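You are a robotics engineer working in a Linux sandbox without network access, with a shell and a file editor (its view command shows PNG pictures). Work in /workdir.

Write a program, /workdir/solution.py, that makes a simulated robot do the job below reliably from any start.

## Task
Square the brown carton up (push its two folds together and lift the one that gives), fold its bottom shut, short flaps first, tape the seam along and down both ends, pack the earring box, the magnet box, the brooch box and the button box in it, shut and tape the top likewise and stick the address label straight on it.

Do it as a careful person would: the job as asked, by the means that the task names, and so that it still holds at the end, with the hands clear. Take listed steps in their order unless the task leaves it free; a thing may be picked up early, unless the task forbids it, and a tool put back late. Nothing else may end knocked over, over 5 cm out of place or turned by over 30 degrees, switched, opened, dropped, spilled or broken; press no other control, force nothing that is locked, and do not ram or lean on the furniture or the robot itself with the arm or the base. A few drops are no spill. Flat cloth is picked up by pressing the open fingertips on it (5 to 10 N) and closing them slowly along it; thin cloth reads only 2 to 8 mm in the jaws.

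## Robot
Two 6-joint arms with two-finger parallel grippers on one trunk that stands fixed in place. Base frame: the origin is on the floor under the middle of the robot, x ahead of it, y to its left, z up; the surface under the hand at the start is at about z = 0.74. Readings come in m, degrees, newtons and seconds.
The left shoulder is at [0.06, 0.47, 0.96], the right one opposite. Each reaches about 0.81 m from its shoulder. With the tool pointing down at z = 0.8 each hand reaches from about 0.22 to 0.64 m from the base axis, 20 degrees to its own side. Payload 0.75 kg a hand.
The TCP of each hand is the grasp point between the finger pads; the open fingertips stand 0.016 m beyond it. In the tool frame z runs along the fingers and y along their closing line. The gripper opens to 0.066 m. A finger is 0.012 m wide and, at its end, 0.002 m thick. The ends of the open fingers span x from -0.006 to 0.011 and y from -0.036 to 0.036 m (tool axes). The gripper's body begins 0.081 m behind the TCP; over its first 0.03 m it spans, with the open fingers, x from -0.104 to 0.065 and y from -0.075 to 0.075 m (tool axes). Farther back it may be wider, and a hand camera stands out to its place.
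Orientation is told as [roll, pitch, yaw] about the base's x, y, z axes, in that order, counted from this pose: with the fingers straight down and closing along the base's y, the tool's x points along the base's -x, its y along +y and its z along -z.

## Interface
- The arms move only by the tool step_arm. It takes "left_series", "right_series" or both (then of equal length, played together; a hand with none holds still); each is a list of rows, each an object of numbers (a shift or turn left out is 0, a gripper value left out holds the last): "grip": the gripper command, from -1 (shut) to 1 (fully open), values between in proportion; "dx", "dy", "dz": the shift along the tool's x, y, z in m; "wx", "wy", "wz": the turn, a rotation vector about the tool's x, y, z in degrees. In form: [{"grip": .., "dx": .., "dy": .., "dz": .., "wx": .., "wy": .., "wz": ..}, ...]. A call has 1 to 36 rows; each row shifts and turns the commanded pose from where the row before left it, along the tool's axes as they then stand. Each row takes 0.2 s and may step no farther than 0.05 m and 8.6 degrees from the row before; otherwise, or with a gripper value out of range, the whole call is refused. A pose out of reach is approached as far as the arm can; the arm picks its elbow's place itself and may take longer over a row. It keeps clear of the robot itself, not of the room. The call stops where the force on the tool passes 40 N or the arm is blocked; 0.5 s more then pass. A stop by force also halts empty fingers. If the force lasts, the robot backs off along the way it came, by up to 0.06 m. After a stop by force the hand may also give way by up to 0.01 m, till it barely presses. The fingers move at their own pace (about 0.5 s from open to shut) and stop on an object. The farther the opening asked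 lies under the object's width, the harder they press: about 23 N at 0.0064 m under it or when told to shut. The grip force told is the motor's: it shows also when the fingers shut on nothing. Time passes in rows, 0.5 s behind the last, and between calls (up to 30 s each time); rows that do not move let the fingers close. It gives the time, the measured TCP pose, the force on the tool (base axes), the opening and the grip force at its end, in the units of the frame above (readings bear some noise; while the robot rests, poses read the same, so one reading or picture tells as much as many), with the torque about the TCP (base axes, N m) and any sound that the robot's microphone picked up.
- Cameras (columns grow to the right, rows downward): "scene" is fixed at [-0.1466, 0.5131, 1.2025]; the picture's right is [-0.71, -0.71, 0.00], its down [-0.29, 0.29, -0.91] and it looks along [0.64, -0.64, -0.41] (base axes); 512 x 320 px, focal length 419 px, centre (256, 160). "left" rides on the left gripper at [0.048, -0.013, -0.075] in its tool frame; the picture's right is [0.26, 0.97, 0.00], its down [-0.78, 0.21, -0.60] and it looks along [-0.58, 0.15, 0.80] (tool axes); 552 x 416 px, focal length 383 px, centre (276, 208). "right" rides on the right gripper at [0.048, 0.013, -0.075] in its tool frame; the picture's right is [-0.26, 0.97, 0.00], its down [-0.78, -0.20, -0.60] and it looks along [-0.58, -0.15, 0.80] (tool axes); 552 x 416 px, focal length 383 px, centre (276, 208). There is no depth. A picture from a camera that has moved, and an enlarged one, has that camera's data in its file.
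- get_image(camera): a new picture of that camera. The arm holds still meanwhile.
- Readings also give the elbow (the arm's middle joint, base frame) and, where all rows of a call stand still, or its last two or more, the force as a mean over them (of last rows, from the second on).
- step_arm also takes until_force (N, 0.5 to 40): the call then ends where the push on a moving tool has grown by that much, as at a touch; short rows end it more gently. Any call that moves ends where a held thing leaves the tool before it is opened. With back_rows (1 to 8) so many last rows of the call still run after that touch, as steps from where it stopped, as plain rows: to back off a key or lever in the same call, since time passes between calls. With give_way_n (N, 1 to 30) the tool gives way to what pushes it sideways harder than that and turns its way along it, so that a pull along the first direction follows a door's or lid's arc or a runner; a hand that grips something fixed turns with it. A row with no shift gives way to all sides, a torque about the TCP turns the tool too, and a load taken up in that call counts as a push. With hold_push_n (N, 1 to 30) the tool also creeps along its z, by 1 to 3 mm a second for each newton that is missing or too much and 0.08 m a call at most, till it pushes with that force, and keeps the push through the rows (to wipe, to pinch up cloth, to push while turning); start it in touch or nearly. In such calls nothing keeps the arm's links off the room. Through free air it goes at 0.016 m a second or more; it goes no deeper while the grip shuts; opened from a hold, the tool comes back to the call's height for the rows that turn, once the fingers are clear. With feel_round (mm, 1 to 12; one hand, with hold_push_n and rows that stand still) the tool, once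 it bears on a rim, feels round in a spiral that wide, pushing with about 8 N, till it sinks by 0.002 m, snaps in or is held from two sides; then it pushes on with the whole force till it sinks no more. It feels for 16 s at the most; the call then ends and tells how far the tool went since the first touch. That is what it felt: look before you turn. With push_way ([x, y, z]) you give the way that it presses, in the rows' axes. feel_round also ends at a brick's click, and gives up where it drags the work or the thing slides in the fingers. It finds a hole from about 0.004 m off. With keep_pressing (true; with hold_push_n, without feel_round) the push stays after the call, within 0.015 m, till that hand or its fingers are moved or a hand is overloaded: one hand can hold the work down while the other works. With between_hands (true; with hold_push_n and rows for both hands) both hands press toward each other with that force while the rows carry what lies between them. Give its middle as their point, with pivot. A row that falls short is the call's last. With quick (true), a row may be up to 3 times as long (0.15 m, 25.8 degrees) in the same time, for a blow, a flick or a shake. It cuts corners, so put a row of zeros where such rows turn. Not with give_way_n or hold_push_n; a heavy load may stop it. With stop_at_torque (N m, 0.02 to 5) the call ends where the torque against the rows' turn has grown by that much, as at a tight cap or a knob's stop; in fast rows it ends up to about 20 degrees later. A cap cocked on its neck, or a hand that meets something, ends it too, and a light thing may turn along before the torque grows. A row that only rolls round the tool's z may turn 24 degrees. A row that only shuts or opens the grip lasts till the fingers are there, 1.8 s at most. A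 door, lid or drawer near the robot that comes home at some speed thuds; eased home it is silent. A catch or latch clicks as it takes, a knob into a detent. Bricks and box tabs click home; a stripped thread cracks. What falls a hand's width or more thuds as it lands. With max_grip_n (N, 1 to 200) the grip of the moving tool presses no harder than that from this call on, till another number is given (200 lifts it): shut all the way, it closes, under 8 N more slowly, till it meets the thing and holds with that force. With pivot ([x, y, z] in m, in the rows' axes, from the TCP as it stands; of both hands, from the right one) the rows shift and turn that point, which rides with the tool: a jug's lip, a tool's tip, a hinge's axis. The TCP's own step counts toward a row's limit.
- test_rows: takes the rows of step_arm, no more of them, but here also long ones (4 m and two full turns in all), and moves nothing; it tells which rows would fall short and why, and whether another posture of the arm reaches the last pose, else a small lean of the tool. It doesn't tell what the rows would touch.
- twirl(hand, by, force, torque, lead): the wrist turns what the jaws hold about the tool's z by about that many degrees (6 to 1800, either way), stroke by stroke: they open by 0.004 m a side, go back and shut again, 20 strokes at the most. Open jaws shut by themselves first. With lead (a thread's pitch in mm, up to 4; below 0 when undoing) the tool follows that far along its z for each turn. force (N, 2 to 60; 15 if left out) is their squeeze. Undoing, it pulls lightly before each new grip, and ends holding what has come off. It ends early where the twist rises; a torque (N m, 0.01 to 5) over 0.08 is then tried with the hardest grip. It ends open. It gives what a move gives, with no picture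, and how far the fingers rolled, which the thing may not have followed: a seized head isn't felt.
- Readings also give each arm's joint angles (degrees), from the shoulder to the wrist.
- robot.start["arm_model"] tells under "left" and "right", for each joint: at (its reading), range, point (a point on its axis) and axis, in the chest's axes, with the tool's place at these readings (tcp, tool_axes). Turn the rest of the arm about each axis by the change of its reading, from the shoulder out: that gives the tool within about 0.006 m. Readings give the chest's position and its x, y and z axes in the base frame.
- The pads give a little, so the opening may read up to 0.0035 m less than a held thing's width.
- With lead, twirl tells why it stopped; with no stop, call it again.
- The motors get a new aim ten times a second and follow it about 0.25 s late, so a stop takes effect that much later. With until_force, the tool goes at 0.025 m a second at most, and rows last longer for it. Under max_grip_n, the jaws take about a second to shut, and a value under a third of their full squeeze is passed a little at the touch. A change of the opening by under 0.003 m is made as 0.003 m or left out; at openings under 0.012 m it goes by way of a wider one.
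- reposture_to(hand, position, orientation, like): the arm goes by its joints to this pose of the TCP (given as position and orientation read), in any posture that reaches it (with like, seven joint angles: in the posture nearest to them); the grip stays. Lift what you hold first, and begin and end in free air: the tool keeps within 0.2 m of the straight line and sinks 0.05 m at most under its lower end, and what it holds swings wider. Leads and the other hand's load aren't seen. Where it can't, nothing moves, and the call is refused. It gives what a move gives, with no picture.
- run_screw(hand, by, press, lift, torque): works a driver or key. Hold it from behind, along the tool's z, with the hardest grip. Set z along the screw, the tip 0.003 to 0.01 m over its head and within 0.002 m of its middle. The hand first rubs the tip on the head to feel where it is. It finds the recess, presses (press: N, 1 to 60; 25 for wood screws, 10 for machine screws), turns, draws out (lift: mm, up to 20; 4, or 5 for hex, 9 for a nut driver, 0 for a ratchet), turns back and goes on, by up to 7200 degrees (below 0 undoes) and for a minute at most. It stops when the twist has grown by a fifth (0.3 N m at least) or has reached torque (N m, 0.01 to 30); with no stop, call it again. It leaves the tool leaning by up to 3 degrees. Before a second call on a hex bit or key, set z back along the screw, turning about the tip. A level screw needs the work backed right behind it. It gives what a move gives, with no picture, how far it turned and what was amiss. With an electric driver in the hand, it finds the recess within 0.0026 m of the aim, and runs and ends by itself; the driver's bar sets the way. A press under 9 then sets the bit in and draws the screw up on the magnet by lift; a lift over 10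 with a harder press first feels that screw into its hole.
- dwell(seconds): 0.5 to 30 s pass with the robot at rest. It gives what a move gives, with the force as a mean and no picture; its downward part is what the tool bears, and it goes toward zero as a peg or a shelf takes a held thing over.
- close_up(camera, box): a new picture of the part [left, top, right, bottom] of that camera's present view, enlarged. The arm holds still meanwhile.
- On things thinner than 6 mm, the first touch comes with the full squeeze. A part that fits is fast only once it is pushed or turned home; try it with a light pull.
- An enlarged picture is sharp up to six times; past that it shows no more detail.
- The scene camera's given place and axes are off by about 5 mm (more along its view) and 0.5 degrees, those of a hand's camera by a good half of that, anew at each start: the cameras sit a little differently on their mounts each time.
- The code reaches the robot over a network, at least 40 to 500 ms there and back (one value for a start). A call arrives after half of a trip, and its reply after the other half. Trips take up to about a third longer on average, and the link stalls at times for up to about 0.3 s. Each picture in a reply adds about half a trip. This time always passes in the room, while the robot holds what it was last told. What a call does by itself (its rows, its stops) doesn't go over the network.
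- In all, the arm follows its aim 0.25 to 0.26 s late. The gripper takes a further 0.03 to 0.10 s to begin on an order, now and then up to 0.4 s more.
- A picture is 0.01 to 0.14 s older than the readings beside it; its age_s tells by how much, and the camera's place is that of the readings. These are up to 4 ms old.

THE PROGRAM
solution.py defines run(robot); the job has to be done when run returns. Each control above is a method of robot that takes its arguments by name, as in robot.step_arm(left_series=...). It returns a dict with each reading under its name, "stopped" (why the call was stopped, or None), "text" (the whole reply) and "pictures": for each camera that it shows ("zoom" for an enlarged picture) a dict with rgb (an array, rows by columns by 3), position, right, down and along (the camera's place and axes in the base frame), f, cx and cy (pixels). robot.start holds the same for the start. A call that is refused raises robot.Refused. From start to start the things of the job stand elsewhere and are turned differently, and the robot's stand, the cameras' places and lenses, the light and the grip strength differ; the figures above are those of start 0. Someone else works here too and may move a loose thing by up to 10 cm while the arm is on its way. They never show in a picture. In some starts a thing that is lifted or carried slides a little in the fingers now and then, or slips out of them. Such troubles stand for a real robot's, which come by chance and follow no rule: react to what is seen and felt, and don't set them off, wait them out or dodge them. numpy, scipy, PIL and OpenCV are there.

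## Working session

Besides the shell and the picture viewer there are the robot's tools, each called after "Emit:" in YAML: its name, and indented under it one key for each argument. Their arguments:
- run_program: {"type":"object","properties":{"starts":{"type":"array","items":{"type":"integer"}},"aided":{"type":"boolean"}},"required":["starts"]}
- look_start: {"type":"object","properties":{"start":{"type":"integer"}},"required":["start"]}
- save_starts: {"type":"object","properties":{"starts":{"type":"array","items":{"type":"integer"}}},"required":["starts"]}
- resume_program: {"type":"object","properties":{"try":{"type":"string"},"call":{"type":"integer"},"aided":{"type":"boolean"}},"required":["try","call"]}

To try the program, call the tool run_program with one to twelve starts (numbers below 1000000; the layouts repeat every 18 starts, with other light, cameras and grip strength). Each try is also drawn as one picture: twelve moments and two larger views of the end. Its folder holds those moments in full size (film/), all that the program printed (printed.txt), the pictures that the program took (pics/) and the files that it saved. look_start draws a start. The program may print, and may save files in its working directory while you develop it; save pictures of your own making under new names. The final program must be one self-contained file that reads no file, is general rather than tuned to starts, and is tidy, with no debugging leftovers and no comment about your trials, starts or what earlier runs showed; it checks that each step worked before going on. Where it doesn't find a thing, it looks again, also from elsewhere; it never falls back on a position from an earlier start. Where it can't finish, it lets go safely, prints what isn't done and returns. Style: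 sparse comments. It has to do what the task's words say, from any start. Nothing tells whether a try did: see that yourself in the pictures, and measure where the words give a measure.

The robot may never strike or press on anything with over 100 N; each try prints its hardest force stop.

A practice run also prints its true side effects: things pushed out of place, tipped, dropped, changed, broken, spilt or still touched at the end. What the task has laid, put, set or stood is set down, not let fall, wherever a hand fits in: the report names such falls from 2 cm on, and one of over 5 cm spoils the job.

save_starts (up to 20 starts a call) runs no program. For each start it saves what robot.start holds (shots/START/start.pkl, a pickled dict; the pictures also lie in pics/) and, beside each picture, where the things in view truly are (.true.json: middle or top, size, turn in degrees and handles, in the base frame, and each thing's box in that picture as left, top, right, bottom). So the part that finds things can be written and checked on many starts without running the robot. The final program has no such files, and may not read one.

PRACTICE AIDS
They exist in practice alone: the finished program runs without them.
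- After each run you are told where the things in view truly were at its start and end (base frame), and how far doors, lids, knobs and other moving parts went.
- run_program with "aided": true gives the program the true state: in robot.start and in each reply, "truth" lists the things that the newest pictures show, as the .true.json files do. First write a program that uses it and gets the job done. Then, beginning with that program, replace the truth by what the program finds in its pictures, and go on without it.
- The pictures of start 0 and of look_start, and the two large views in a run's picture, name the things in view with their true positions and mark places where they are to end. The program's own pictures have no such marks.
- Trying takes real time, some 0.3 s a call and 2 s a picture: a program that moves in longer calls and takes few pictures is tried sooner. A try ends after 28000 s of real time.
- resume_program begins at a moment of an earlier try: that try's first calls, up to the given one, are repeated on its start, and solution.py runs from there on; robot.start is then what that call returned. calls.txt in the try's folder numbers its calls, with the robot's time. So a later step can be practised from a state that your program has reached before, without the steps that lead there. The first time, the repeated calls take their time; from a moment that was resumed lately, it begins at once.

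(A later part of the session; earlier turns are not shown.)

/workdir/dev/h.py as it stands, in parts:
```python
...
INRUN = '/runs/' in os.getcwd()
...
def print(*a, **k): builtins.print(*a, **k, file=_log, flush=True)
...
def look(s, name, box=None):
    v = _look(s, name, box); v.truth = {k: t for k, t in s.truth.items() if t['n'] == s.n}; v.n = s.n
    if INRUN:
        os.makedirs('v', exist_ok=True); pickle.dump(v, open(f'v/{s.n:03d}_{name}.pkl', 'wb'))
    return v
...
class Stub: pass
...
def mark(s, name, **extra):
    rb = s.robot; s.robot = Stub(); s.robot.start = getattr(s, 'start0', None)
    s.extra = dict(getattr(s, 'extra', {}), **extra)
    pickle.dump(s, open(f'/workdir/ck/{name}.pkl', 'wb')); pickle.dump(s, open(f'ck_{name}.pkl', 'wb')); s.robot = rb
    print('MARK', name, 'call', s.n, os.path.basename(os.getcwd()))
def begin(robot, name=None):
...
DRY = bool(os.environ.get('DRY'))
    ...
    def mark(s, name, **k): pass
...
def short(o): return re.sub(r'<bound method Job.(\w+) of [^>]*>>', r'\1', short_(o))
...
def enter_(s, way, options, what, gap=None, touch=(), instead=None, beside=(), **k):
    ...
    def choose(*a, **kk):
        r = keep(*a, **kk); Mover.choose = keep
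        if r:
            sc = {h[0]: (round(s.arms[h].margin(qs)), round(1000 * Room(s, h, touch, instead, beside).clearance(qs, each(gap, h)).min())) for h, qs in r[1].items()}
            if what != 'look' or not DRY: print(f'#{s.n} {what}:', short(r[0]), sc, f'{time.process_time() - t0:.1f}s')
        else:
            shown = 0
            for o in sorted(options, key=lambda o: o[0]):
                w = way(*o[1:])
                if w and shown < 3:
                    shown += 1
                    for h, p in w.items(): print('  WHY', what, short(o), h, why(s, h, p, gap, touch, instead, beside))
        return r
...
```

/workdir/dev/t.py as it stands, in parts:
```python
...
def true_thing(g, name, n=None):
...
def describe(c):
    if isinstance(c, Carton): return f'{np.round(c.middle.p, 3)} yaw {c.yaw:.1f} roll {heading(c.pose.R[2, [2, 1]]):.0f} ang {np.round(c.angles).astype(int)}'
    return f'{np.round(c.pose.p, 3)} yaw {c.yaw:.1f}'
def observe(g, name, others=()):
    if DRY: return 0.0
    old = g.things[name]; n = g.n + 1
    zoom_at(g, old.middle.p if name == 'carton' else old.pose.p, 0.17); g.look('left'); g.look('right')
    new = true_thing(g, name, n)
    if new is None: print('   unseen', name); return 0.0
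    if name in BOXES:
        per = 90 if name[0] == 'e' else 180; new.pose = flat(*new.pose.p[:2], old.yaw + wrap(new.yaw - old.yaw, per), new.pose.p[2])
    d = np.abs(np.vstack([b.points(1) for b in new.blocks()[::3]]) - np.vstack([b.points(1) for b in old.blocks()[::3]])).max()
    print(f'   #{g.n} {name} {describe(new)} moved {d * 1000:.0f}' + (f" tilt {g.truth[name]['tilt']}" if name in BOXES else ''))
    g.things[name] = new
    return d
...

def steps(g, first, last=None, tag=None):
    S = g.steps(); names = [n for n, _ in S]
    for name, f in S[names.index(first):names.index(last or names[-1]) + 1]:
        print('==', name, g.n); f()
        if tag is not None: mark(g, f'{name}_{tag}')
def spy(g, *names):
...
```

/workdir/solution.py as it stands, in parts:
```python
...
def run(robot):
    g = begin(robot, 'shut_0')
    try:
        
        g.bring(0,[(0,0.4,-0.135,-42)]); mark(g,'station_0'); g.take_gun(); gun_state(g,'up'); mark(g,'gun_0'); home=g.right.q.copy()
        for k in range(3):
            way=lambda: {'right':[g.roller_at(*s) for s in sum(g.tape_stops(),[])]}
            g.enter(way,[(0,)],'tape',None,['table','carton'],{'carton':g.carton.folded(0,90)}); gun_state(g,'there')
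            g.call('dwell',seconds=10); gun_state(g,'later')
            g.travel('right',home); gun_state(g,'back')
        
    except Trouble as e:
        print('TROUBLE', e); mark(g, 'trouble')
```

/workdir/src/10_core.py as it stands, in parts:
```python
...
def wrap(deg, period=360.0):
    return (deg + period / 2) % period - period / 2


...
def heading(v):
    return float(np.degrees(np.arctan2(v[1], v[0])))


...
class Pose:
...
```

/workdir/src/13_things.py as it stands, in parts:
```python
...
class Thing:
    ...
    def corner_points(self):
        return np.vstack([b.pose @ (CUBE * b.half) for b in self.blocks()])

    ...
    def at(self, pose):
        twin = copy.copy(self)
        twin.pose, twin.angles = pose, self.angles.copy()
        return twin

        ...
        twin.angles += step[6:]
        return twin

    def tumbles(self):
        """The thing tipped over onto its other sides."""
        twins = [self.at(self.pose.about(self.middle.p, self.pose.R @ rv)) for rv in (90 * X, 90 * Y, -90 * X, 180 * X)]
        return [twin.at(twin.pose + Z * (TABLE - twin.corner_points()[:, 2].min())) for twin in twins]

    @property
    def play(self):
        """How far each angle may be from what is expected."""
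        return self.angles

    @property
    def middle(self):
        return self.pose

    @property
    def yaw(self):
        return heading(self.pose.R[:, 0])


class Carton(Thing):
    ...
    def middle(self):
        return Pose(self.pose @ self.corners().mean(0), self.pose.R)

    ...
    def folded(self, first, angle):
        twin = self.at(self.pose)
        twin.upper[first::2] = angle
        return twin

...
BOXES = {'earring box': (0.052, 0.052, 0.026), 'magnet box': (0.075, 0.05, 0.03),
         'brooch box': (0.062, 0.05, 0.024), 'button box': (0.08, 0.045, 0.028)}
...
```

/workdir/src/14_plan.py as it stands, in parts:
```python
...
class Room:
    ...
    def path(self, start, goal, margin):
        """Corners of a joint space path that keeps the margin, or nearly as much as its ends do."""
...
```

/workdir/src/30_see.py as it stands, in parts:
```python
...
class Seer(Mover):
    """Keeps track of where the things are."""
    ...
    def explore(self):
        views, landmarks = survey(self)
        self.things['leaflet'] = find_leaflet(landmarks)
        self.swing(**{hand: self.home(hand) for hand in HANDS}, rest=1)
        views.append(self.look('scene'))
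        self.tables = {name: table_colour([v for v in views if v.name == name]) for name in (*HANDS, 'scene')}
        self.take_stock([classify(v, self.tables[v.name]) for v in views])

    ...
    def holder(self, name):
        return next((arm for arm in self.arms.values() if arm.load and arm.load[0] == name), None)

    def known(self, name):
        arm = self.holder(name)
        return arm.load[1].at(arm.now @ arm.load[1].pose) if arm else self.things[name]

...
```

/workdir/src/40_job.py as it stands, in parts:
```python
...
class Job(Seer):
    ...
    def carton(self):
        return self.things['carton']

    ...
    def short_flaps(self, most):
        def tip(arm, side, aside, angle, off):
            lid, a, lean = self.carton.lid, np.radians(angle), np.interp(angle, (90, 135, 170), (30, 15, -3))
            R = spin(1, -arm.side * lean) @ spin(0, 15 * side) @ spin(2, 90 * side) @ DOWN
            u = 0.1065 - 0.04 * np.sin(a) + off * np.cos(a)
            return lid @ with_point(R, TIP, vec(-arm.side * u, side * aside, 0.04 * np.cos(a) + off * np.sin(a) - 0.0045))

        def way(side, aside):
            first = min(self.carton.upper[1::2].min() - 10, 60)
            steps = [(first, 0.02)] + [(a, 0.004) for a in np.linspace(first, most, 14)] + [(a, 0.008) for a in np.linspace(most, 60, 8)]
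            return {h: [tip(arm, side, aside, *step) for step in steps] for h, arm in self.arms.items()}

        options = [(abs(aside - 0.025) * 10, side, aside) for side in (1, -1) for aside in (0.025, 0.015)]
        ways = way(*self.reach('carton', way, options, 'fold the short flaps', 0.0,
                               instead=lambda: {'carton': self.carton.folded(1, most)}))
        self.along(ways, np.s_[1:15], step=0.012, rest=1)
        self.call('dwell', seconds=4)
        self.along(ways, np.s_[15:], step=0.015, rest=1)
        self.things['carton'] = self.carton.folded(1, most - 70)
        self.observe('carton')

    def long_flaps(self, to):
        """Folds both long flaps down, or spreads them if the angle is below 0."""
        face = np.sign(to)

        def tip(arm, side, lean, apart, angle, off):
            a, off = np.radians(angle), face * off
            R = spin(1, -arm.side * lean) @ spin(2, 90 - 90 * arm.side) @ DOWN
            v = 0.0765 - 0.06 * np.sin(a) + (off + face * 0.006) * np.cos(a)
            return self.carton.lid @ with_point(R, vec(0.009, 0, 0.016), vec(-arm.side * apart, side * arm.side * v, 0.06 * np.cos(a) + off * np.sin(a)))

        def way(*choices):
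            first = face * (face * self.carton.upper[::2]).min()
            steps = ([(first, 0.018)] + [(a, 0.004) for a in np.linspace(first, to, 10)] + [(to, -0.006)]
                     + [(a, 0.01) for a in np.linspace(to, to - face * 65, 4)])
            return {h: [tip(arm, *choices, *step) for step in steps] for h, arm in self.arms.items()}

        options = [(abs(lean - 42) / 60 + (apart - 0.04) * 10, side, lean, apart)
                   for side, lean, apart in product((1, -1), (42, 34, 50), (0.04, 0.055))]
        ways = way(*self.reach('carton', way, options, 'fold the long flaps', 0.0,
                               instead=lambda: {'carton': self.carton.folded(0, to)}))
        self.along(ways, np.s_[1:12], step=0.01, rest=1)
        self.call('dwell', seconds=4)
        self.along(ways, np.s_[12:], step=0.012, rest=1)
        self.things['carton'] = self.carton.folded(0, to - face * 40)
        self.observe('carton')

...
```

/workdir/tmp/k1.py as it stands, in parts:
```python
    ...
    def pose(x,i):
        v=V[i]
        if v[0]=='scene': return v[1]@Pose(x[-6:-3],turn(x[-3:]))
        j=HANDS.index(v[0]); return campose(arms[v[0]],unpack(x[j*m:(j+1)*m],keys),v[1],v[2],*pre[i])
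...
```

```bash
cd /workdir; python3 - <<'EOF'
s=open('dev/t.py').read()
a=s.index("def observe(g, name, others=()):"); b=s.index("if DRY:\n    _grip")
s=s[:a]+'''def find_gauge(g):
    A = []
    for name in ['carton', *BOXES]:
        T = true_thing(g, name)
        if T is None or name not in g.things: continue
        for loc in ([(0, 0, 0.013)] if name in BOXES else [(-0.1, -0.075, 0.1), (0.25, -0.075, 0.1), (-0.1, -0.075, -0.1), (0.25, -0.075, -0.1)]):
            A.append((T.pose @ vec(*loc), g.things[name].pose @ vec(*loc)))
    if len(A) < 5: return
    A = np.array(A); R = Rotation.align_vectors(A[:, 1] - A[:, 1].mean(0), A[:, 0] - A[:, 0].mean(0))[0].as_matrix()
    g.gauge = Pose(A[:, 1].mean(0) - R @ A[:, 0].mean(0), R)
def ints(v): return str(np.round(v).astype(int).tolist()).replace(', ', ',')
def versus(g, name, n):
    if not hasattr(g, 'gauge') or not g.truth: return ''
    try: T = true_thing(g, name, n)
    except Exception as e: return repr(e)
    if T is None: return 'no truth'
    mine = g.known(name); T = T.at(g.gauge @ T.pose)
    if g.holder(name):
        t = g.truth['red tape gun' if name == 'gun' else name]
        return 'err ' + ints((mine.pose @ (Z * (BOXES[name][2] / 2 if name in BOXES else 0)) - g.gauge @ vec(*t['centre'])) * 1000)
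    s = 'err ' + ints((mine.middle.p - T.middle.p) * 1000) + f' {wrap(mine.yaw - T.yaw, 90):.1f}'
    if name == 'carton': s += ' ' + ints(mine.angles - T.angles) * bool(np.abs(mine.angles - T.angles).max() > 5)
    elif name in BOXES and g.truth[name]['tilt'] > 2: s += f" TILT {g.truth[name]['tilt']}"
    return s
_fit = Fit.__init__; _best = Seer.best_fit; LAST = {}
def fit_(f, *a, **k): _fit(f, *a, **k); LAST['fit'] = f
Fit.__init__ = fit_
def best_(g, *a, **k): LAST['fit'] = f = _best(g, *a, **k); return f
Seer.best_fit = best_
def logged(f):
    def w(g, name, *a, **k):
        if DRY: return True
        n = g.n + 1; old = g.known(name); t0 = time.process_time()
        try: r = f(g, name, *a, **k)
        finally:
            F = LAST['fit']; new = g.known(name); d = np.abs(new.corner_points() - old.corner_points()).max() * 1000
            print(f"   {f.__name__[:3]} #{n}-{g.n} {name} {describe(new)} d{d:.0f} a{F.agreement:.2f}/{len(F.hits)} s{F.doubt[:3].max() * 1000:.1f}", versus(g, name, n), f'{time.process_time() - t0:.0f}s')
        if r is False: print('   MOVED?')
        return r
    return w
Seer.observe = logged(Seer.observe); Seer.unmoved = logged(Seer.unmoved)
def tag_of(): return os.path.basename(os.getcwd()).split('start')[-1] if INRUN else 'dry'
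'''+s[b:]
s=s.replace("return f'{np.round(c.middle.p, 3)} yaw {c.yaw:.1f} roll {heading(c.pose.R[2, [2, 1]]):.0f} ang {np.round(c.angles).astype(int)}'","return f'{ints(c.middle.p * 1000)} yaw {c.yaw:.0f} roll {heading(c.pose.R[2, [2, 1]]):.0f} {ints(c.angles)}'")
s=s.replace("return f'{np.round(c.pose.p, 3)} yaw {c.yaw:.1f}'","return f'{ints(c.pose.p * 1000)} yaw {c.yaw:.0f}'")
s=s.replace('''def steps(g, first, last=None, tag=None):
    S = g.steps(); names = [n for n, _ in S]
    for name, f in S[names.index(first):names.index(last or names[-1]) + 1]:
        print('==', name, g.n); f()
        if tag is not None: mark(g, f'{name}_{tag}')''','''def steps(g, first, last=None):
    S = [('see', lambda: (g.explore(), find_gauge(g)))] + g.steps(); names = [n for n, _ in S]
    for name, f in S[names.index(first):names.index(last or names[-1]) + 1]:
        print('==', name, g.n); f(); mark(g, f'{name}_{tag_of()}')''')
open('dev/t.py','w').write(s)
s=open('dev/go').read()
s=s.replace("g = begin(robot, '$1')","g = begin(robot, '$1'.replace('@', tag_of()))").replace("mark(g, 'trouble')","mark(g, 'trouble_' + tag_of())")
open('dev/go','w').write(s)
s=open('dev/h.py').read()
s=s.replace("if what != 'look' or not DRY: print(f'#{s.n} {what}:', short(r[0]), sc, f'{time.process_time() - t0:.1f}s')","print(f'#{s.n} {what}:', short(r[0]), str(sc).replace(\"'\", ''), f'{time.process_time() - t0:.0f}s')")
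s=s.replace("        pickle.dump(v, open(","        pickle.dump(v, open(")
open('dev/h.py','w').write(s)
s=open('src/40_job.py').read()
s=s.replace('''        self.things['carton'] = self.carton.folded(1, most - 70)
        self.observe('carton')''','''        self.things['carton'] = self.carton.folded(1, most - 70)
        self.observe('carton', angles=self.carton.upper_index[1::2])''')
s=s.replace('''        self.things['carton'] = self.carton.folded(0, to - face * 40)
        self.observe('carton')''','''        self.things['carton'] = self.carton.folded(0, to - face * 40)
        self.observe('carton', angles=self.carton.upper_index[::2])''')
open('src/40_job.py','w').write(s)
s=open('src/13_things.py').read()
s=s.replace('''    @property
    def upper(self):
        """The angles of the upper flaps, long and short by turns."""
        return self.angles[1:5] if self.pose.R[2, 2] > 0 else self.angles[5:]
''','''    @property
    def upper_index(self):
        """Where the angles of the upper flaps are kept, long and short by turns."""
        return np.arange(4) + (1 if self.pose.R[2, 2] > 0 else 5)

    @property
    def upper(self):
        return self.angles[self.upper_index]
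''').replace("twin.upper[first::2] = angle","twin.angles[self.upper_index[first::2]] = angle")
open('src/13_things.py','w').write(s)
EOF
dev/go "" "steps(g,'see','shut')"; dev/all shut
```

```text
0: == shut 102 ok (21s)
1: == shut 140 ok (11s)
2: == shut 98 ok (62s)
3: == stand 79 no way to move the carton (76s)
       WHY move the carton (0.075, (0.44, -0.004, -88), (clasp, 0, 10, 0)) left m -8 [-33  75  42  85 -64 -18] q5 64 (-9, 'feeder', 10, '0/23') | m -8 [-33  75  42 -95  64 162] q5 64 (-9, 'feeder', 10, '0/23')
       WHY move the carton (0.075, (0.44, -0.004, -88), (clasp, 0, 10, 0)) right m -91 [ 20  44  96  94  78 265] q5 71 (26, 'table', 24, '0/23') | m 20 [ 20  47  95 -86 -78  83] q5 71 (26, 'table', 24, '0/23')
4: == shut 119 ok (67s)
5: == shut 85 ok (24s)
6: == shut 121 ok (66s)
7: == shut 94 ok (57s)
8: == shut 88 ok (42s)
9: == shut 140 ok (50s)
10: == clear 36 no way to pick the brooch box up (25s)
       WHY pick the brooch box up (0.0, 180, 22, 0, 0) left m -13 [-47  80  12  14  72 -39] q5 72 (19, 'robot', 0, '0/6') | m -13 [ -47   80   12 -166  -72  141] q5 72 (19, 'robot', 0, '0/6')
       WHY pick the brooch box up (0.06, 0, 10, 0, 0) left m -12 [-42  79  12  -5  99 148] q5 99 (21, 'robot', 0, '0/6') | m -12 [-42  79  12 175 -99 -32] q5 99 (21, 'robot', 0, '0/6')
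11: == shut 106 ok (32s)
12: == shut 114 ok (65s)
13: == shut 86 ok (17s)
14: == shut 108 ok (64s)
15: == shut 86 ok (28s)
16: == shut 92 ok (5s)
17: == stand 162 no way to move the carton (53s)
```

Emit:
run_program:
  starts: [0,1,2,5]
  aided: true

```text
start 0: the program ran to its end; ended at 255 s after 137 calls; force stops 1, the hardest at 40 N; side effects: order right is still touched; order back is still touched; picture: runs/065_start0/film.png
truly, at the start (base frame, m): brown carton middle [0.439, -0.115, 0.742], turned -90.0 degrees; earring box middle [0.343, 0.064, 0.753], turned 35.0 degrees; brown carton inside top [0.397, -0.115, 0.818], turned -90.0 degrees; magnet box middle [0.44, 0.181, 0.755], turned -123.0 degrees; brooch box middle [0.465, 0.057, 0.752], turned 2.0 degrees; button box middle [0.318, 0.231, 0.754], turned -91.0 degrees; address label middle [0.595, 0.182, 0.815], turned -108.0 degrees; brown carton back bottom flap middle [0.353, -0.265, 0.751], turned to 0.0 degrees (shut 90.0, open 0.0); brown carton front bottom flap middle [0.353, -0.115, 0.742], turned to 0.0 degrees (shut 90.0, open 0.0); brown carton left bottom flap middle [0.357, -0.085, 0.748], turned to 0.0 degrees (shut 90.0, open 0.0); brown carton back wall middle [0.439, -0.265, 0.751], turned to 178.0 degrees (shut 90.0, open 0.0); brown carton left wall middle [0.439, -0.085, 0.748], turned to 2.0 degrees (shut 90.0, open 0.0); brown carton right bottom flap middle [0.357, -0.295, 0.744], turned to -0.0 degrees (shut 90.0, open 0.0); brown carton back top flap middle [0.525, -0.265, 0.751], turned to 0.0 degrees (shut 90.0, open 0.0); brown carton front top flap middle [0.526, -0.115, 0.742], turned to 0.0 degrees (shut 90.0, open 0.0); brown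 carton left top flap middle [0.522, -0.085, 0.748], turned to 0.0 degrees (shut 90.0, open 0.0)
truly, at the end (base frame, m): brown carton middle [0.452, 0.028, 0.742], turned -93.0 degrees; earring box middle [0.388, 0.326, 0.753], turned 89.0 degrees; brown carton inside top [0.41, 0.03, 0.819], turned -93.0 degrees; magnet box middle [0.299, 0.326, 0.755], turned 179.0 degrees; brooch box middle [0.483, 0.306, 0.752], turned 149.0 degrees; button box middle [0.318, 0.231, 0.754], turned -91.0 degrees; address label middle [0.595, 0.182, 0.815], turned -108.0 degrees; brown carton left wall middle [0.456, 0.102, 0.812], turned to 64.2 degrees (shut 90.0, open 0.0); brown carton left bottom flap middle [0.373, 0.105, 0.812], turned to 0.8 degrees (shut 90.0, open 0.0); brown carton right wall middle [0.446, -0.111, 0.812], turned to 64.2 degrees (shut 90.0, open 0.0); brown carton back wall middle [0.45, -0.037, 0.881], turned to 115.8 degrees (shut 90.0, open 0.0); brown carton right bottom flap middle [0.364, -0.107, 0.812], turned to 0.0 degrees (shut 90.0, open 0.0); brown carton back bottom flap middle [0.363, -0.033, 0.882], turned to 0.0 degrees (shut 90.0, open 0.0); brown carton right top flap middle [0.529, -0.115, 0.811], turned to 0.0 degrees (shut 90.0, open 0.0); brown carton left top flap middle [0.538, 0.096, 0.811], turned to 3.4 degrees (shut 90.0, open 0.0); brown carton back top flap middle [0.536, -0.041, 0.881], turned to 0.0 degrees (shut 90.0, open 0.0)
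truly, parts that move: brown carton back bottom flap turns from 90 (shut) to 0 (open) degrees: 0 at the start, 0 to 0 on the way, 0 at the end; brown carton front bottom flap turns from 90 (shut) to 0 (open) degrees: 0 at the start, 0 to 0 on the way, 0 at the end; brown carton left bottom flap turns from 90 (shut) to 0 (open) degrees: 0 at the start, 0 to 0.8 on the way, 0.8 at the end; brown carton back wall turns from 90 (shut) to 0 (open) degrees: 178 at the start, 98.6 to 178 on the way, 115.8 at the end; brown carton left wall turns from 90 (shut) to 0 (open) degrees: 2 at the start, 2 to 81.4 on the way, 64.2 at the end; brown carton right bottom flap turns from 90 (shut) to 0 (open) degrees: -0 at the start, -0 to -0 on the way, 0 at the end; brown carton back top flap turns from 90 (shut) to 0 (open) degrees: 0 at the start, 0 to 0 on the way, 0 at the end; brown carton front top flap turns from 90 (shut) to 0 (open) degrees: 0 at the start, 0 to 0 on the way, -0 at the end

start 1: the program ran to its end; ended at 461 s after 213 calls; force stops 0; side effects: none; picture: runs/065_start1/film.png
truly, at the start (base frame, m): brown carton middle [0.426, -0.021, 0.742], turned -97.0 degrees; earring box middle [0.309, 0.33, 0.753], turned -161.0 degrees; brown carton inside top [0.384, -0.016, 0.818], turned -97.0 degrees; magnet box middle [0.36, 0.175, 0.755], turned -72.0 degrees; brooch box middle [0.467, 0.209, 0.752], turned 169.0 degrees; button box middle [0.445, 0.319, 0.754], turned 4.0 degrees; address label middle [0.567, 0.21, 0.815], turned -76.0 degrees; brown carton front bottom flap middle [0.34, -0.011, 0.742], turned to 0.0 degrees (shut 90.0, open 0.0); brown carton left bottom flap middle [0.348, 0.018, 0.748], turned to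 0.0 degrees (shut 90.0, open 0.0); brown carton back bottom flap middle [0.323, -0.16, 0.751], turned to 0.0 degrees (shut 90.0, open 0.0); brown carton left wall middle [0.43, 0.009, 0.748], turned to 2.0 degrees (shut 90.0, open 0.0); brown carton back wall middle [0.409, -0.17, 0.751], turned to 178.0 degrees (shut 90.0, open 0.0); brown carton left top flap middle [0.511, -0.001, 0.748], turned to 0.0 degrees (shut 90.0, open 0.0); brown carton front top flap middle [0.512, -0.031, 0.742], turned to 0.0 degrees (shut 90.0, open 0.0); brown carton back top flap middle [0.495, -0.18, 0.751], turned to 0.0 degrees (shut 90.0, open 0.0); carton leaflet middle [0.684, -0.096, 0.873], turned -101.0 degrees
truly, at the end (base frame, m): brown carton middle [0.317, -0.034, 0.864], turned -82.0 degrees; earring box middle [0.309, 0.33, 0.753], turned -161.0 degrees; brown carton inside top [0.393, -0.023, 0.906], turned -82.0 degrees; magnet box middle [0.271, 0.249, 0.755], turned -88.0 degrees; brooch box middle [0.361, 0.252, 0.752], turned -90.0 degrees; button box middle [0.445, 0.319, 0.754], turned 4.0 degrees; address label middle [0.568, 0.21, 0.815], turned -76.0 degrees; brown carton back bottom flap middle [0.44, -0.02, 0.936], turned to 51.1 degrees (shut 90.0, open 0.0); brown carton front bottom flap middle [0.346, -0.03, 0.937], turned to 50.3 degrees (shut 90.0, open 0.0); brown carton right bottom flap middle [0.403, -0.093, 0.91], turned to 87.9 degrees (shut 90.0, open 0.0); brown carton left bottom flap middle [0.383, 0.043, 0.909], turned to 89.0 degrees (shut 90.0, open 0.0); brown carton back wall middle [0.469, -0.016, 0.864], turned to 91.1 degrees (shut 90.0, open 0.0); brown carton right wall middle [0.407, -0.13, 0.864], turned to 88.9 degrees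 (shut 90.0, open 0.0); brown carton left wall middle [0.379, 0.081, 0.864], turned to 88.9 degrees (shut 90.0, open 0.0); brown carton back top flap middle [0.469, -0.016, 0.778], turned to -0.1 degrees (shut 90.0, open 0.0); brown carton front top flap middle [0.318, -0.033, 0.778], turned to 1.6 degrees (shut 90.0, open 0.0)
truly, parts that move: brown carton front bottom flap turns from 90 (shut) to 0 (open) degrees: 0 at the start, 0 to 88.4 on the way, 50.3 at the end; brown carton left bottom flap turns from 90 (shut) to 0 (open) degrees: 0 at the start, -0.5 to 150.7 on the way, 89 at the end; brown carton back bottom flap turns from 90 (shut) to 0 (open) degrees: 0 at the start, 0 to 89.7 on the way, 51.1 at the end; brown carton left wall turns from 90 (shut) to 0 (open) degrees: 2 at the start, 2 to 135 on the way, 88.9 at the end; brown carton back wall turns from 90 (shut) to 0 (open) degrees: 178 at the start, 45 to 178 on the way, 91.1 at the end; brown carton left top flap turns from 90 (shut) to 0 (open) degrees: 0 at the start, -0.1 to 1.3 on the way, 1.3 at the end; brown carton front top flap turns from 90 (shut) to 0 (open) degrees: 0 at the start, 0 to 4.1 on the way, 1.6 at the end; brown carton back top flap turns from 90 (shut) to 0 (open) degrees: 0 at the start, -0.1 to 1.1 on the way, -0.1 at the end

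start 2: the program ran to its end; ended at 456 s after 229 calls; force stops 0; side effects: none; picture: runs/065_start2/film.png
truly, at the start (base frame, m): brown carton middle [0.43, -0.161, 0.742], turned -90.0 degrees; earring box middle [0.305, 0.08, 0.753], turned -69.0 degrees; brown carton inside top [0.388, -0.161, 0.818], turned -90.0 degrees; magnet box middle [0.344, 0.245, 0.755], turned -152.0 degrees; brooch box middle [0.425, 0.039, 0.752], turned -92.0 degrees; button box middle [0.462, 0.209, 0.754], turned 41.0 degrees; address label middle [0.57, 0.094, 0.815], turned -90.0 degrees; brown carton left bottom flap middle [0.348, -0.131, 0.748], turned to 0.0 degrees (shut 90.0, open 0.0); brown carton front bottom flap middle [0.344, -0.161, 0.742], turned to 0.0 degrees (shut 90.0, open 0.0); brown carton left wall middle [0.43, -0.131, 0.748], turned to 2.0 degrees (shut 90.0, open 0.0); brown carton back bottom flap middle [0.344, -0.311, 0.751], turned to 0.0 degrees (shut 90.0, open 0.0); brown carton back wall middle [0.43, -0.311, 0.751], turned to 178.0 degrees (shut 90.0, open 0.0); brown carton right bottom flap middle [0.348, -0.341, 0.744], turned to -0.0 degrees (shut 90.0, open 0.0); brown carton left top flap middle [0.512, -0.131, 0.748], turned to 0.0 degrees (shut 90.0, open 0.0); brown carton right wall middle [0.43, -0.341, 0.744], turned to 2.0 degrees (shut 90.0, open 0.0); brown carton front top flap middle [0.516, -0.161, 0.742], turned to 0.0 degrees (shut 90.0, open 0.0)
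truly, at the end (base frame, m): brown carton middle [0.349, -0.037, 0.864], turned -75.0 degrees; earring box middle [0.271, 0.334, 0.753], turned 1.0 degrees; magnet box middle [0.344, 0.245, 0.755], turned -152.0 degrees; address label middle [0.57, 0.094, 0.815], turned -90.0 degrees; brown carton back bottom flap middle [0.471, -0.01, 0.937], turned to 50.3 degrees (shut 90.0, open 0.0); brown carton front bottom flap middle [0.377, -0.029, 0.937], turned to 50.3 degrees (shut 90.0, open 0.0); brown carton left bottom flap middle [0.404, 0.046, 0.909], turned to 89.3 degrees (shut 90.0, open 0.0); brown carton right bottom flap middle [0.443, -0.085, 0.909], turned to 89.3 degrees (shut 90.0, open 0.0); brown carton back wall middle [0.499, -0.003, 0.864], turned to 92.6 degrees (shut 90.0, open 0.0); brown carton right wall middle [0.452, -0.123, 0.864], turned to 87.4 degrees (shut 90.0, open 0.0); brown carton back top flap middle [0.499, -0.003, 0.778], turned to -0.1 degrees (shut 90.0, open 0.0); brown carton front top flap middle [0.35, -0.036, 0.778], turned to 1.3 degrees (shut 90.0, open 0.0); brown carton right top flap middle [0.452, -0.123, 0.782], turned to 0.3 degrees (shut 90.0, open 0.0); label feeder middle [0.596, 0.094, 0.777], turned -90.0 degrees; carton leaflet middle [0.724, -0.256, 0.873], turned -90.0 degrees
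truly, parts that move: brown carton left bottom flap turns from 90 (shut) to 0 (open) degrees: 0 at the start, 0 to 148.1 on the way, 89.3 at the end; brown carton front bottom flap turns from 90 (shut) to 0 (open) degrees: 0 at the start, -1.5 to 88.9 on the way, 50.3 at the end; brown carton left wall turns from 90 (shut) to 0 (open) degrees: 2 at the start, 2 to 135 on the way, 87.4 at the end; brown carton back bottom flap turns from 90 (shut) to 0 (open) degrees: 0 at the start, -1.4 to 88.7 on the way, 50.3 at the end; brown carton back wall turns from 90 (shut) to 0 (open) degrees: 178 at the start, 45 to 178 on the way, 92.6 at the end; brown carton right bottom flap turns from 90 (shut) to 0 (open) degrees: -0 at the start, -0 to 147.2 on the way, 89.3 at the end; brown carton left top flap turns from 90 (shut) to 0 (open) degrees: 0 at the start, 0 to 9.7 on the way, 1.2 at the end; brown carton right wall turns from 90 (shut) to 0 (open) degrees: 2 at the start, 2 to 135 on the way, 87.4 at the end

start 5: the program ran to its end; ended at 458 s after 225 calls; force stops 0; side effects: none; picture: runs/065_start5/film.png
truly, at the start (base frame, m): brown carton middle [0.456, -0.104, 0.742], turned -86.0 degrees; earring box middle [0.369, 0.282, 0.753], turned -91.0 degrees; brown carton inside top [0.414, -0.107, 0.818], turned -86.0 degrees; magnet box middle [0.487, 0.079, 0.755], turned 148.0 degrees; brooch box middle [0.381, 0.07, 0.752], turned 163.0 degrees; button box middle [0.46, 0.252, 0.754], turned -63.0 degrees; address label middle [0.665, 0.21, 0.815], turned -82.0 degrees; brown carton left bottom flap middle [0.372, -0.079, 0.748], turned to 0.0 degrees (shut 90.0, open 0.0); brown carton front bottom flap middle [0.37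, -0.11, 0.742], turned to 0.0 degrees (shut 90.0, open 0.0); brown carton back bottom flap middle [0.38, -0.259, 0.751], turned to 0.0 degrees (shut 90.0, open 0.0); brown carton left wall middle [0.454, -0.074, 0.748], turned to 2.0 degrees (shut 90.0, open 0.0); brown carton right bottom flap middle [0.385, -0.289, 0.744], turned to -0.0 degrees (shut 90.0, open 0.0); brown carton back wall middle [0.466, -0.254, 0.751], turned to 178.0 degrees (shut 90.0, open 0.0); brown carton right wall middle [0.468, -0.284, 0.744], turned to 2.0 degrees (shut 90.0, open 0.0); brown carton left top flap middle [0.537, -0.069, 0.748], turned to 0.0 degrees (shut 90.0, open 0.0); brown carton front top flap middle [0.543, -0.099, 0.742], turned to 0.0 degrees (shut 90.0, open 0.0)
truly, at the end (base frame, m): brown carton middle [0.367, -0.026, 0.864], turned -98.0 degrees; earring box middle [0.369, 0.282, 0.753], turned -91.0 degrees; brown carton inside top [0.443, -0.036, 0.906], turned -98.0 degrees; magnet box middle [0.555, 0.308, 0.755], turned -91.0 degrees; brooch box middle [0.328, 0.216, 0.752], turned -1.0 degrees; address label middle [0.665, 0.21, 0.815], turned -82.0 degrees; brown carton front bottom flap middle [0.396, -0.03, 0.936], turned to 51.0 degrees (shut 90.0, open 0.0); brown carton back bottom flap middle [0.491, -0.042, 0.937], turned to 49.5 degrees (shut 90.0, open 0.0); brown carton left bottom flap middle [0.452, 0.032, 0.91], turned to 87.0 degrees (shut 90.0, open 0.0); brown carton right bottom flap middle [0.434, -0.104, 0.908], turned to 89.8 degrees (shut 90.0, open 0.0); brown carton back wall middle [0.519, -0.046, 0.864], turned to 90.0 degrees (shut 90.0, open 0.0); brown carton left wall middle [0.458, 0.07, 0.864], turned to 90.0 degrees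 (shut 90.0, open 0.0); brown carton right wall middle [0.429, -0.142, 0.864], turned to 90.0 degrees (shut 90.0, open 0.0); brown carton front top flap middle [0.368, -0.026, 0.778], turned to 1.0 degrees (shut 90.0, open 0.0); brown carton back top flap middle [0.52, -0.046, 0.778], turned to -0.1 degrees (shut 90.0, open 0.0); brown carton right top flap middle [0.429, -0.142, 0.782], turned to 0.1 degrees (shut 90.0, open 0.0)
truly, parts that move: brown carton left bottom flap turns from 90 (shut) to 0 (open) degrees: 0 at the start, -0.3 to 145.4 on the way, 87 at the end; brown carton front bottom flap turns from 90 (shut) to 0 (open) degrees: 0 at the start, 0 to 89.9 on the way, 51 at the end; brown carton back bottom flap turns from 90 (shut) to 0 (open) degrees: 0 at the start, 0 to 87.4 on the way, 49.5 at the end; brown carton left wall turns from 90 (shut) to 0 (open) degrees: 2 at the start, 2 to 134.5 on the way, 90 at the end; brown carton right bottom flap turns from 90 (shut) to 0 (open) degrees: -0 at the start, -0 to 151.8 on the way, 89.8 at the end; brown carton back wall turns from 90 (shut) to 0 (open) degrees: 178 at the start, 45.5 to 178 on the way, 90 at the end; brown carton right wall turns from 90 (shut) to 0 (open) degrees: 2 at the start, 2 to 134.5 on the way, 90 at the end; brown carton left top flap turns from 90 (shut) to 0 (open) degrees: 0 at the start, 0 to 0.1 on the way, 0.1 at the end
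```

```bash
cd /workdir; for d in $(ls -d runs/065*); do echo $d; tail -4 $d/log.txt | cut -c1-200; done
```

```text
runs/065_start0
   unm #127-129 carton [461,-182,758] yaw -87 roll 90 [12,-1,0,-2,0,0,0,0,0] d1 a0.94/141 s1.1 err [1,-1,-1] -0.3  0s
   STOP 137 stopped in row 12 (right hand): the force on the tool passed its limit at 40 N (the readings are from after the stop); the commanded pose is now the m
TROUBLE a move stopped short: stopped in row 12 (right hand): the force on the tool passed its limit at 40 N (the readings are from after the stop); the commanded pose is now the measured one
MARK trouble_0 call 137 065_start0
runs/065_start1
#200 fold the long flaps: [1, 42, 0.04] {l: (29, 26), r: (48, 37)} 0s
   unm #203-205 carton [392,-30,866] yaw -88 roll 0 [91,0,84,-1,90,2,-1,0,2] d2 a0.85/237 s1.6 err [0,-1,0] -0.0  0s
   obs #211-213 carton [391,-27,865] yaw -83 roll 0 [90,48,85,48,90,2,-1,0,0] d13 a0.79/262 s2.3 err [0,-1,-1] 0.2  0s
MARK shut_1 call 213 065_start1
runs/065_start2
#214 fold the long flaps: [1, 42, 0.04] {l: (29, 27), r: (41, 40)} 0s
   unm #217-219 carton [418,-28,865] yaw -81 roll 0 [87,-1,94,-2,89,2,-2,0,1] d2 a0.93/163 s1.5 err [0,0,0] 0.3  0s
   obs #227-229 carton [420,-26,865] yaw -75 roll 0 [86,50,90,50,86,2,-1,0,1] d13 a0.90/184 s2.1 err [0,0,0] 0.2  0s
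MARK shut_2 call 229 065_start2
runs/065_start5
#211 fold the long flaps: [-1, 42, 0.04] {l: (35, 32), r: (16, 26)} 0s
   unm #214-216 carton [447,-31,865] yaw -89 roll 0 [89,0,91,0,84,2,-1,0,0] d1 a0.91/204 s1.6 err [-1,-1,0] -0.1  0s
   obs #223-225 carton [446,-32,865] yaw -97 roll 0 [90,51,91,49,85,1,-1,-1,0] d17 a0.89/251 s2.1 err [-1,0,0] 0.4  0s
MARK shut_5 call 225 065_start5
```

```bash
cd /workdir; cat runs/065_start0/log.txt | cut -c1-170; stat -c '%y %n' runs/065_start*/v/004* runs/065_start*/log.txt | cut -c12-19,36-; tail -12 runs/065_start0/calls.txt | cut -c1-150
```

```text
== see 0
MARK see_0 call 38 065_start0
== clear 38
#38 pick the magnet box up: [0, 10, 0, 0] {l: (25, 20)} 0s
   unm #40-41 magnet box [441,186,739] yaw 58 d0 a0.94/67 s1.0 err [0,-1,-1] -0.4 0s
#48 put the magnet box aside: [0.298, 0.328, 0] {l: (6, 8)} 0s
   obs #55-56 magnet box [297,328,738] yaw 0 d1 a0.86/25 s1.8 err [-1,-1,-2] -0.0 0s
#56 pick the earring box up: [180, 22, 0, 0] {l: (17, 20)} 0s
   unm #58-59 earring box [347,68,739] yaw -144 d1 a0.93/56 s1.0 err [0,0,-1] 0.0 0s
#63 put the earring box aside: [0.388, 0.328, 90] {l: (15, 7)} 0s
   obs #68-69 earring box [386,330,740] yaw -89 d1 a0.83/20 s1.8 err [-1,0,-1] 0.7 0s
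#69 pick the brooch box up: [180, 35, 0, 0] {l: (18, 18)} 0s
   unm #71-72 brooch box [468,62,740] yaw 93 d0 a0.94/60 s1.2 err [0,-1,0] -0.5 0s
#78 put the brooch box aside: [0.478, 0.312, 60] {l: (25, 20)} 0s
   obs #84-89 brooch box [482,313,740] yaw -120 d2 a0.73/103 s0.9 err [0,0,0] 0.1 1s
MARK clear_0 call 89 065_start0
== square 89
#89 slide the flat carton: [] {r: (33, 36)} 0s
   unm #91-93 carton [447,-185,745] yaw -89 roll 90 [2,0,0,0,0,0,0,0,0] d1 a0.96/125 s1.1 err [0,-1,0] -0.3  0s
   obs #99-101 carton [458,-184,745] yaw -86 roll 90 [2,0,0,0,0,0,0,0,0] d13 a0.97/125 s1.4 err [0,-1,-1] -0.3  0s
#101 lift a fold: [-0.01, 20] {l: (8, 8), r: (31, 33)} 0s
   unm #105-107 carton [458,-184,745] yaw -86 roll 90 [2,0,0,0,0,0,0,0,0] d1 a0.85/71 s1.2 err [0,-1,0] -0.2  0s
   obs #121-123 carton [460,-182,759] yaw -87 roll 90 [12,0,0,-1,0,0,0,0,0] d7 a0.83/70 s1.9 err [0,-1,0] -0.3  0s
#123 push the folds together: [0, 46] {l: (17, 14), r: (36, 35)} 0s
   unm #127-129 carton [461,-182,758] yaw -87 roll 90 [12,-1,0,-2,0,0,0,0,0] d1 a0.94/141 s1.1 err [1,-1,-1] -0.3  0s
   STOP 137 stopped in row 12 (right hand): the force on the tool passed its limit at 40 N (the readings are from after the stop); the commanded pose is now the m
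TROUBLE a move stopped short: stopped in row 12 (right hand): the force on the tool passed its limit at 40 N (the readings are from after the stop); the commanded pose is
MARK trouble_0 call 137 065_start0
20:46:29 runs/065_start0/v/004_left.pkl
20:46:28 runs/065_start1/v/004_left.pkl
20:46:27 runs/065_start2/v/004_left.pkl
20:46:27 runs/065_start5/v/004_left.pkl
20:52:47 runs/065_start0/log.txt
20:58:48 runs/065_start1/log.txt
20:58:57 runs/065_start2/log.txt
20:58:26 runs/065_start5/log.txt
126 237.5 s step_arm
127 237.8 s get_image
128 238.1 s get_image
129 238.5 s close_up
130 239.9 s step_arm
131 240.8 s step_arm
132 241.8 s step_arm
133 242.8 s step_arm
134 244.9 s step_arm
135 249.6 s step_arm
136 251.6 s step_arm
137 254.7 s step_arm
```

View /workdir/runs/065_start0/film.png

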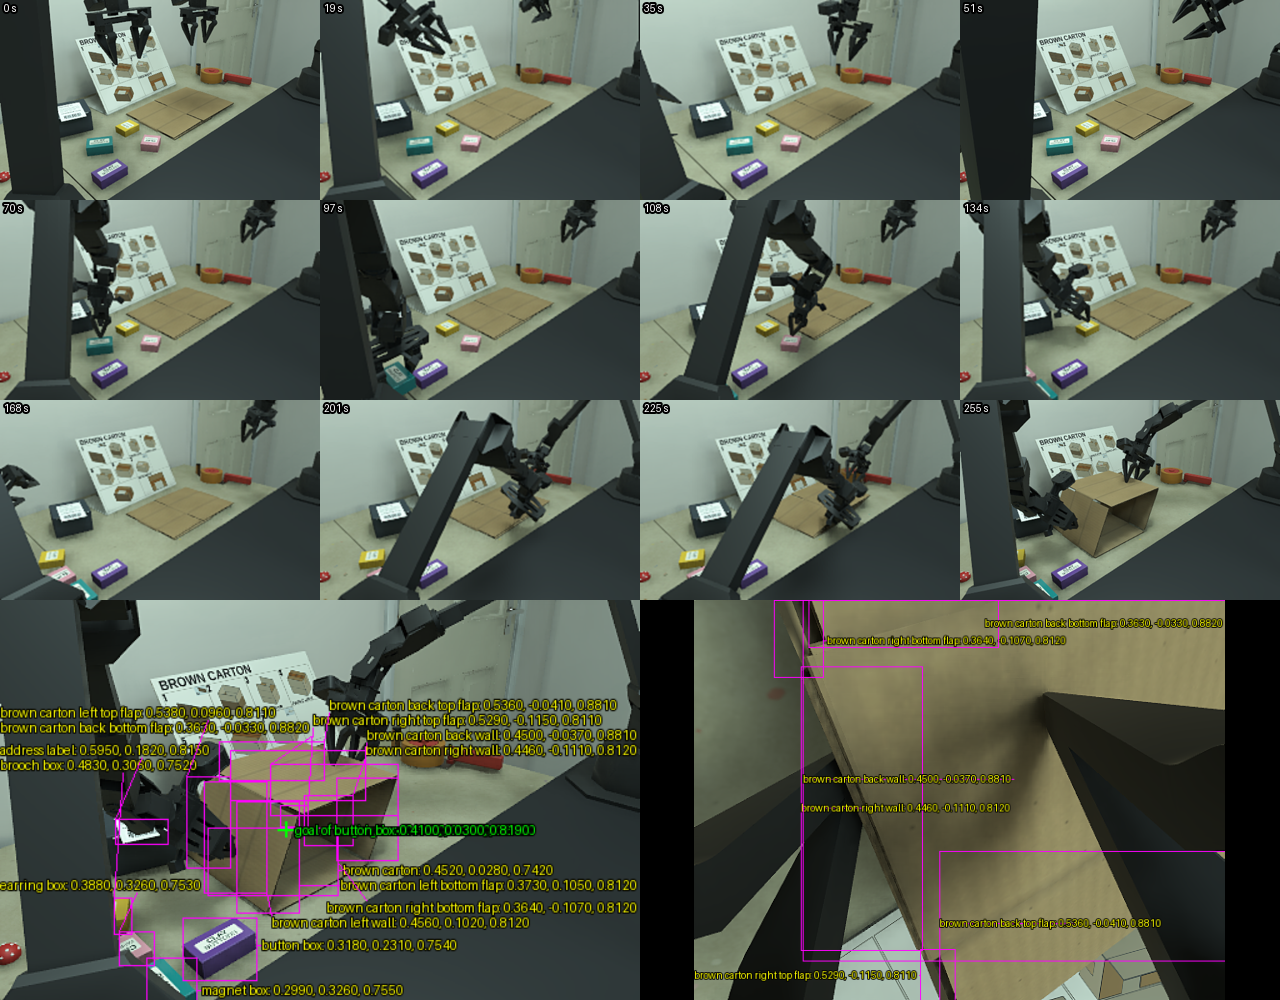

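```bash
cd /workdir; for s in 0 1 2 5; do echo start $s; n=$(grep -A1 "push the folds" runs/065_start$s/log.txt | grep -o "unm #[0-9]*-[0-9]*" | head -1 | sed 's/.*-//'); awk -v n=$n '$1>n && $1<n+10 && $2==-1 {printf "#%d F %.0f %.0f %.0f  lag",$1,$15,$16,$17; for(i=3;i<9;i++) printf " %.1f",$i-$(i+6); print ""}' runs/065_start$s/lag.txt | tail -4; done; grep -h -A3 "push the folds" runs/065_start[125]/log.txt | grep obs | cut -c1-150
```

```text
start 0
#130 F -11 1 1  lag -0.0 -0.4 -0.5 0.1 -0.1 0.0
#134 F 3 -1 4  lag 0.1 -0.2 0.1 0.4 -0.1 -0.3
#135 F -4 -9 9  lag 0.9 0.7 -0.3 0.3 -0.2 0.1
start 1
#150 F 1 1 -6  lag 0.1 -1.7 -0.6 -0.1 0.1 0.2
#154 F -9 -2 3  lag 0.1 -0.2 -0.8 -0.3 0.1 0.8
#155 F -8 -8 10  lag 0.1 0.9 -0.6 -0.0 -0.2 -0.5
#157 F -10 -14 9  lag 0.3 1.0 -1.1 -0.2 -0.2 0.1
start 2
#155 F 3 -2 4  lag 0.1 -0.2 0.2 -0.0 0.1 0.2
#156 F -6 -7 16  lag 0.4 1.1 -0.1 -0.2 0.2 -0.1
#158 F -21 -22 20  lag 0.9 1.3 -1.1 0.6 -1.1 -0.2
#160 F -0 1 -8  lag -0.2 -2.0 -1.1 -0.2 0.4 0.3
start 5
#166 F -8 -2 4  lag 0.1 0.2 -0.9 0.4 -0.2 -0.5
#167 F -7 -8 7  lag 0.4 0.5 -0.7 0.2 0.0 0.0
#169 F -5 -5 2  lag -0.2 0.3 -0.7 -0.4 0.4 -0.1
#171 F 7 4 -3  lag -0.2 -2.2 -1.1 0.2 0.4 -0.2
   obs #160-162 carton [446,-27,821] yaw -101 roll 90 [88,1,-1,-2,0,0,1,0,0] d6 a0.92/117 s1.6 err [1,-2,0] -0.0  0s
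   obs #161-163 carton [450,-140,820] yaw -99 roll 90 [90,0,0,-1,-1,0,0,-1,0] d9 a0.95/182 s1.6 err [2,-1,0] 0.3  0s
   obs #172-174 carton [479,-14,821] yaw -91 roll 91 [88,0,0,0,1,0,0,0,-1] d13 a0.93/217 s1.1 err [-1,1,0] -0.1  0s
```

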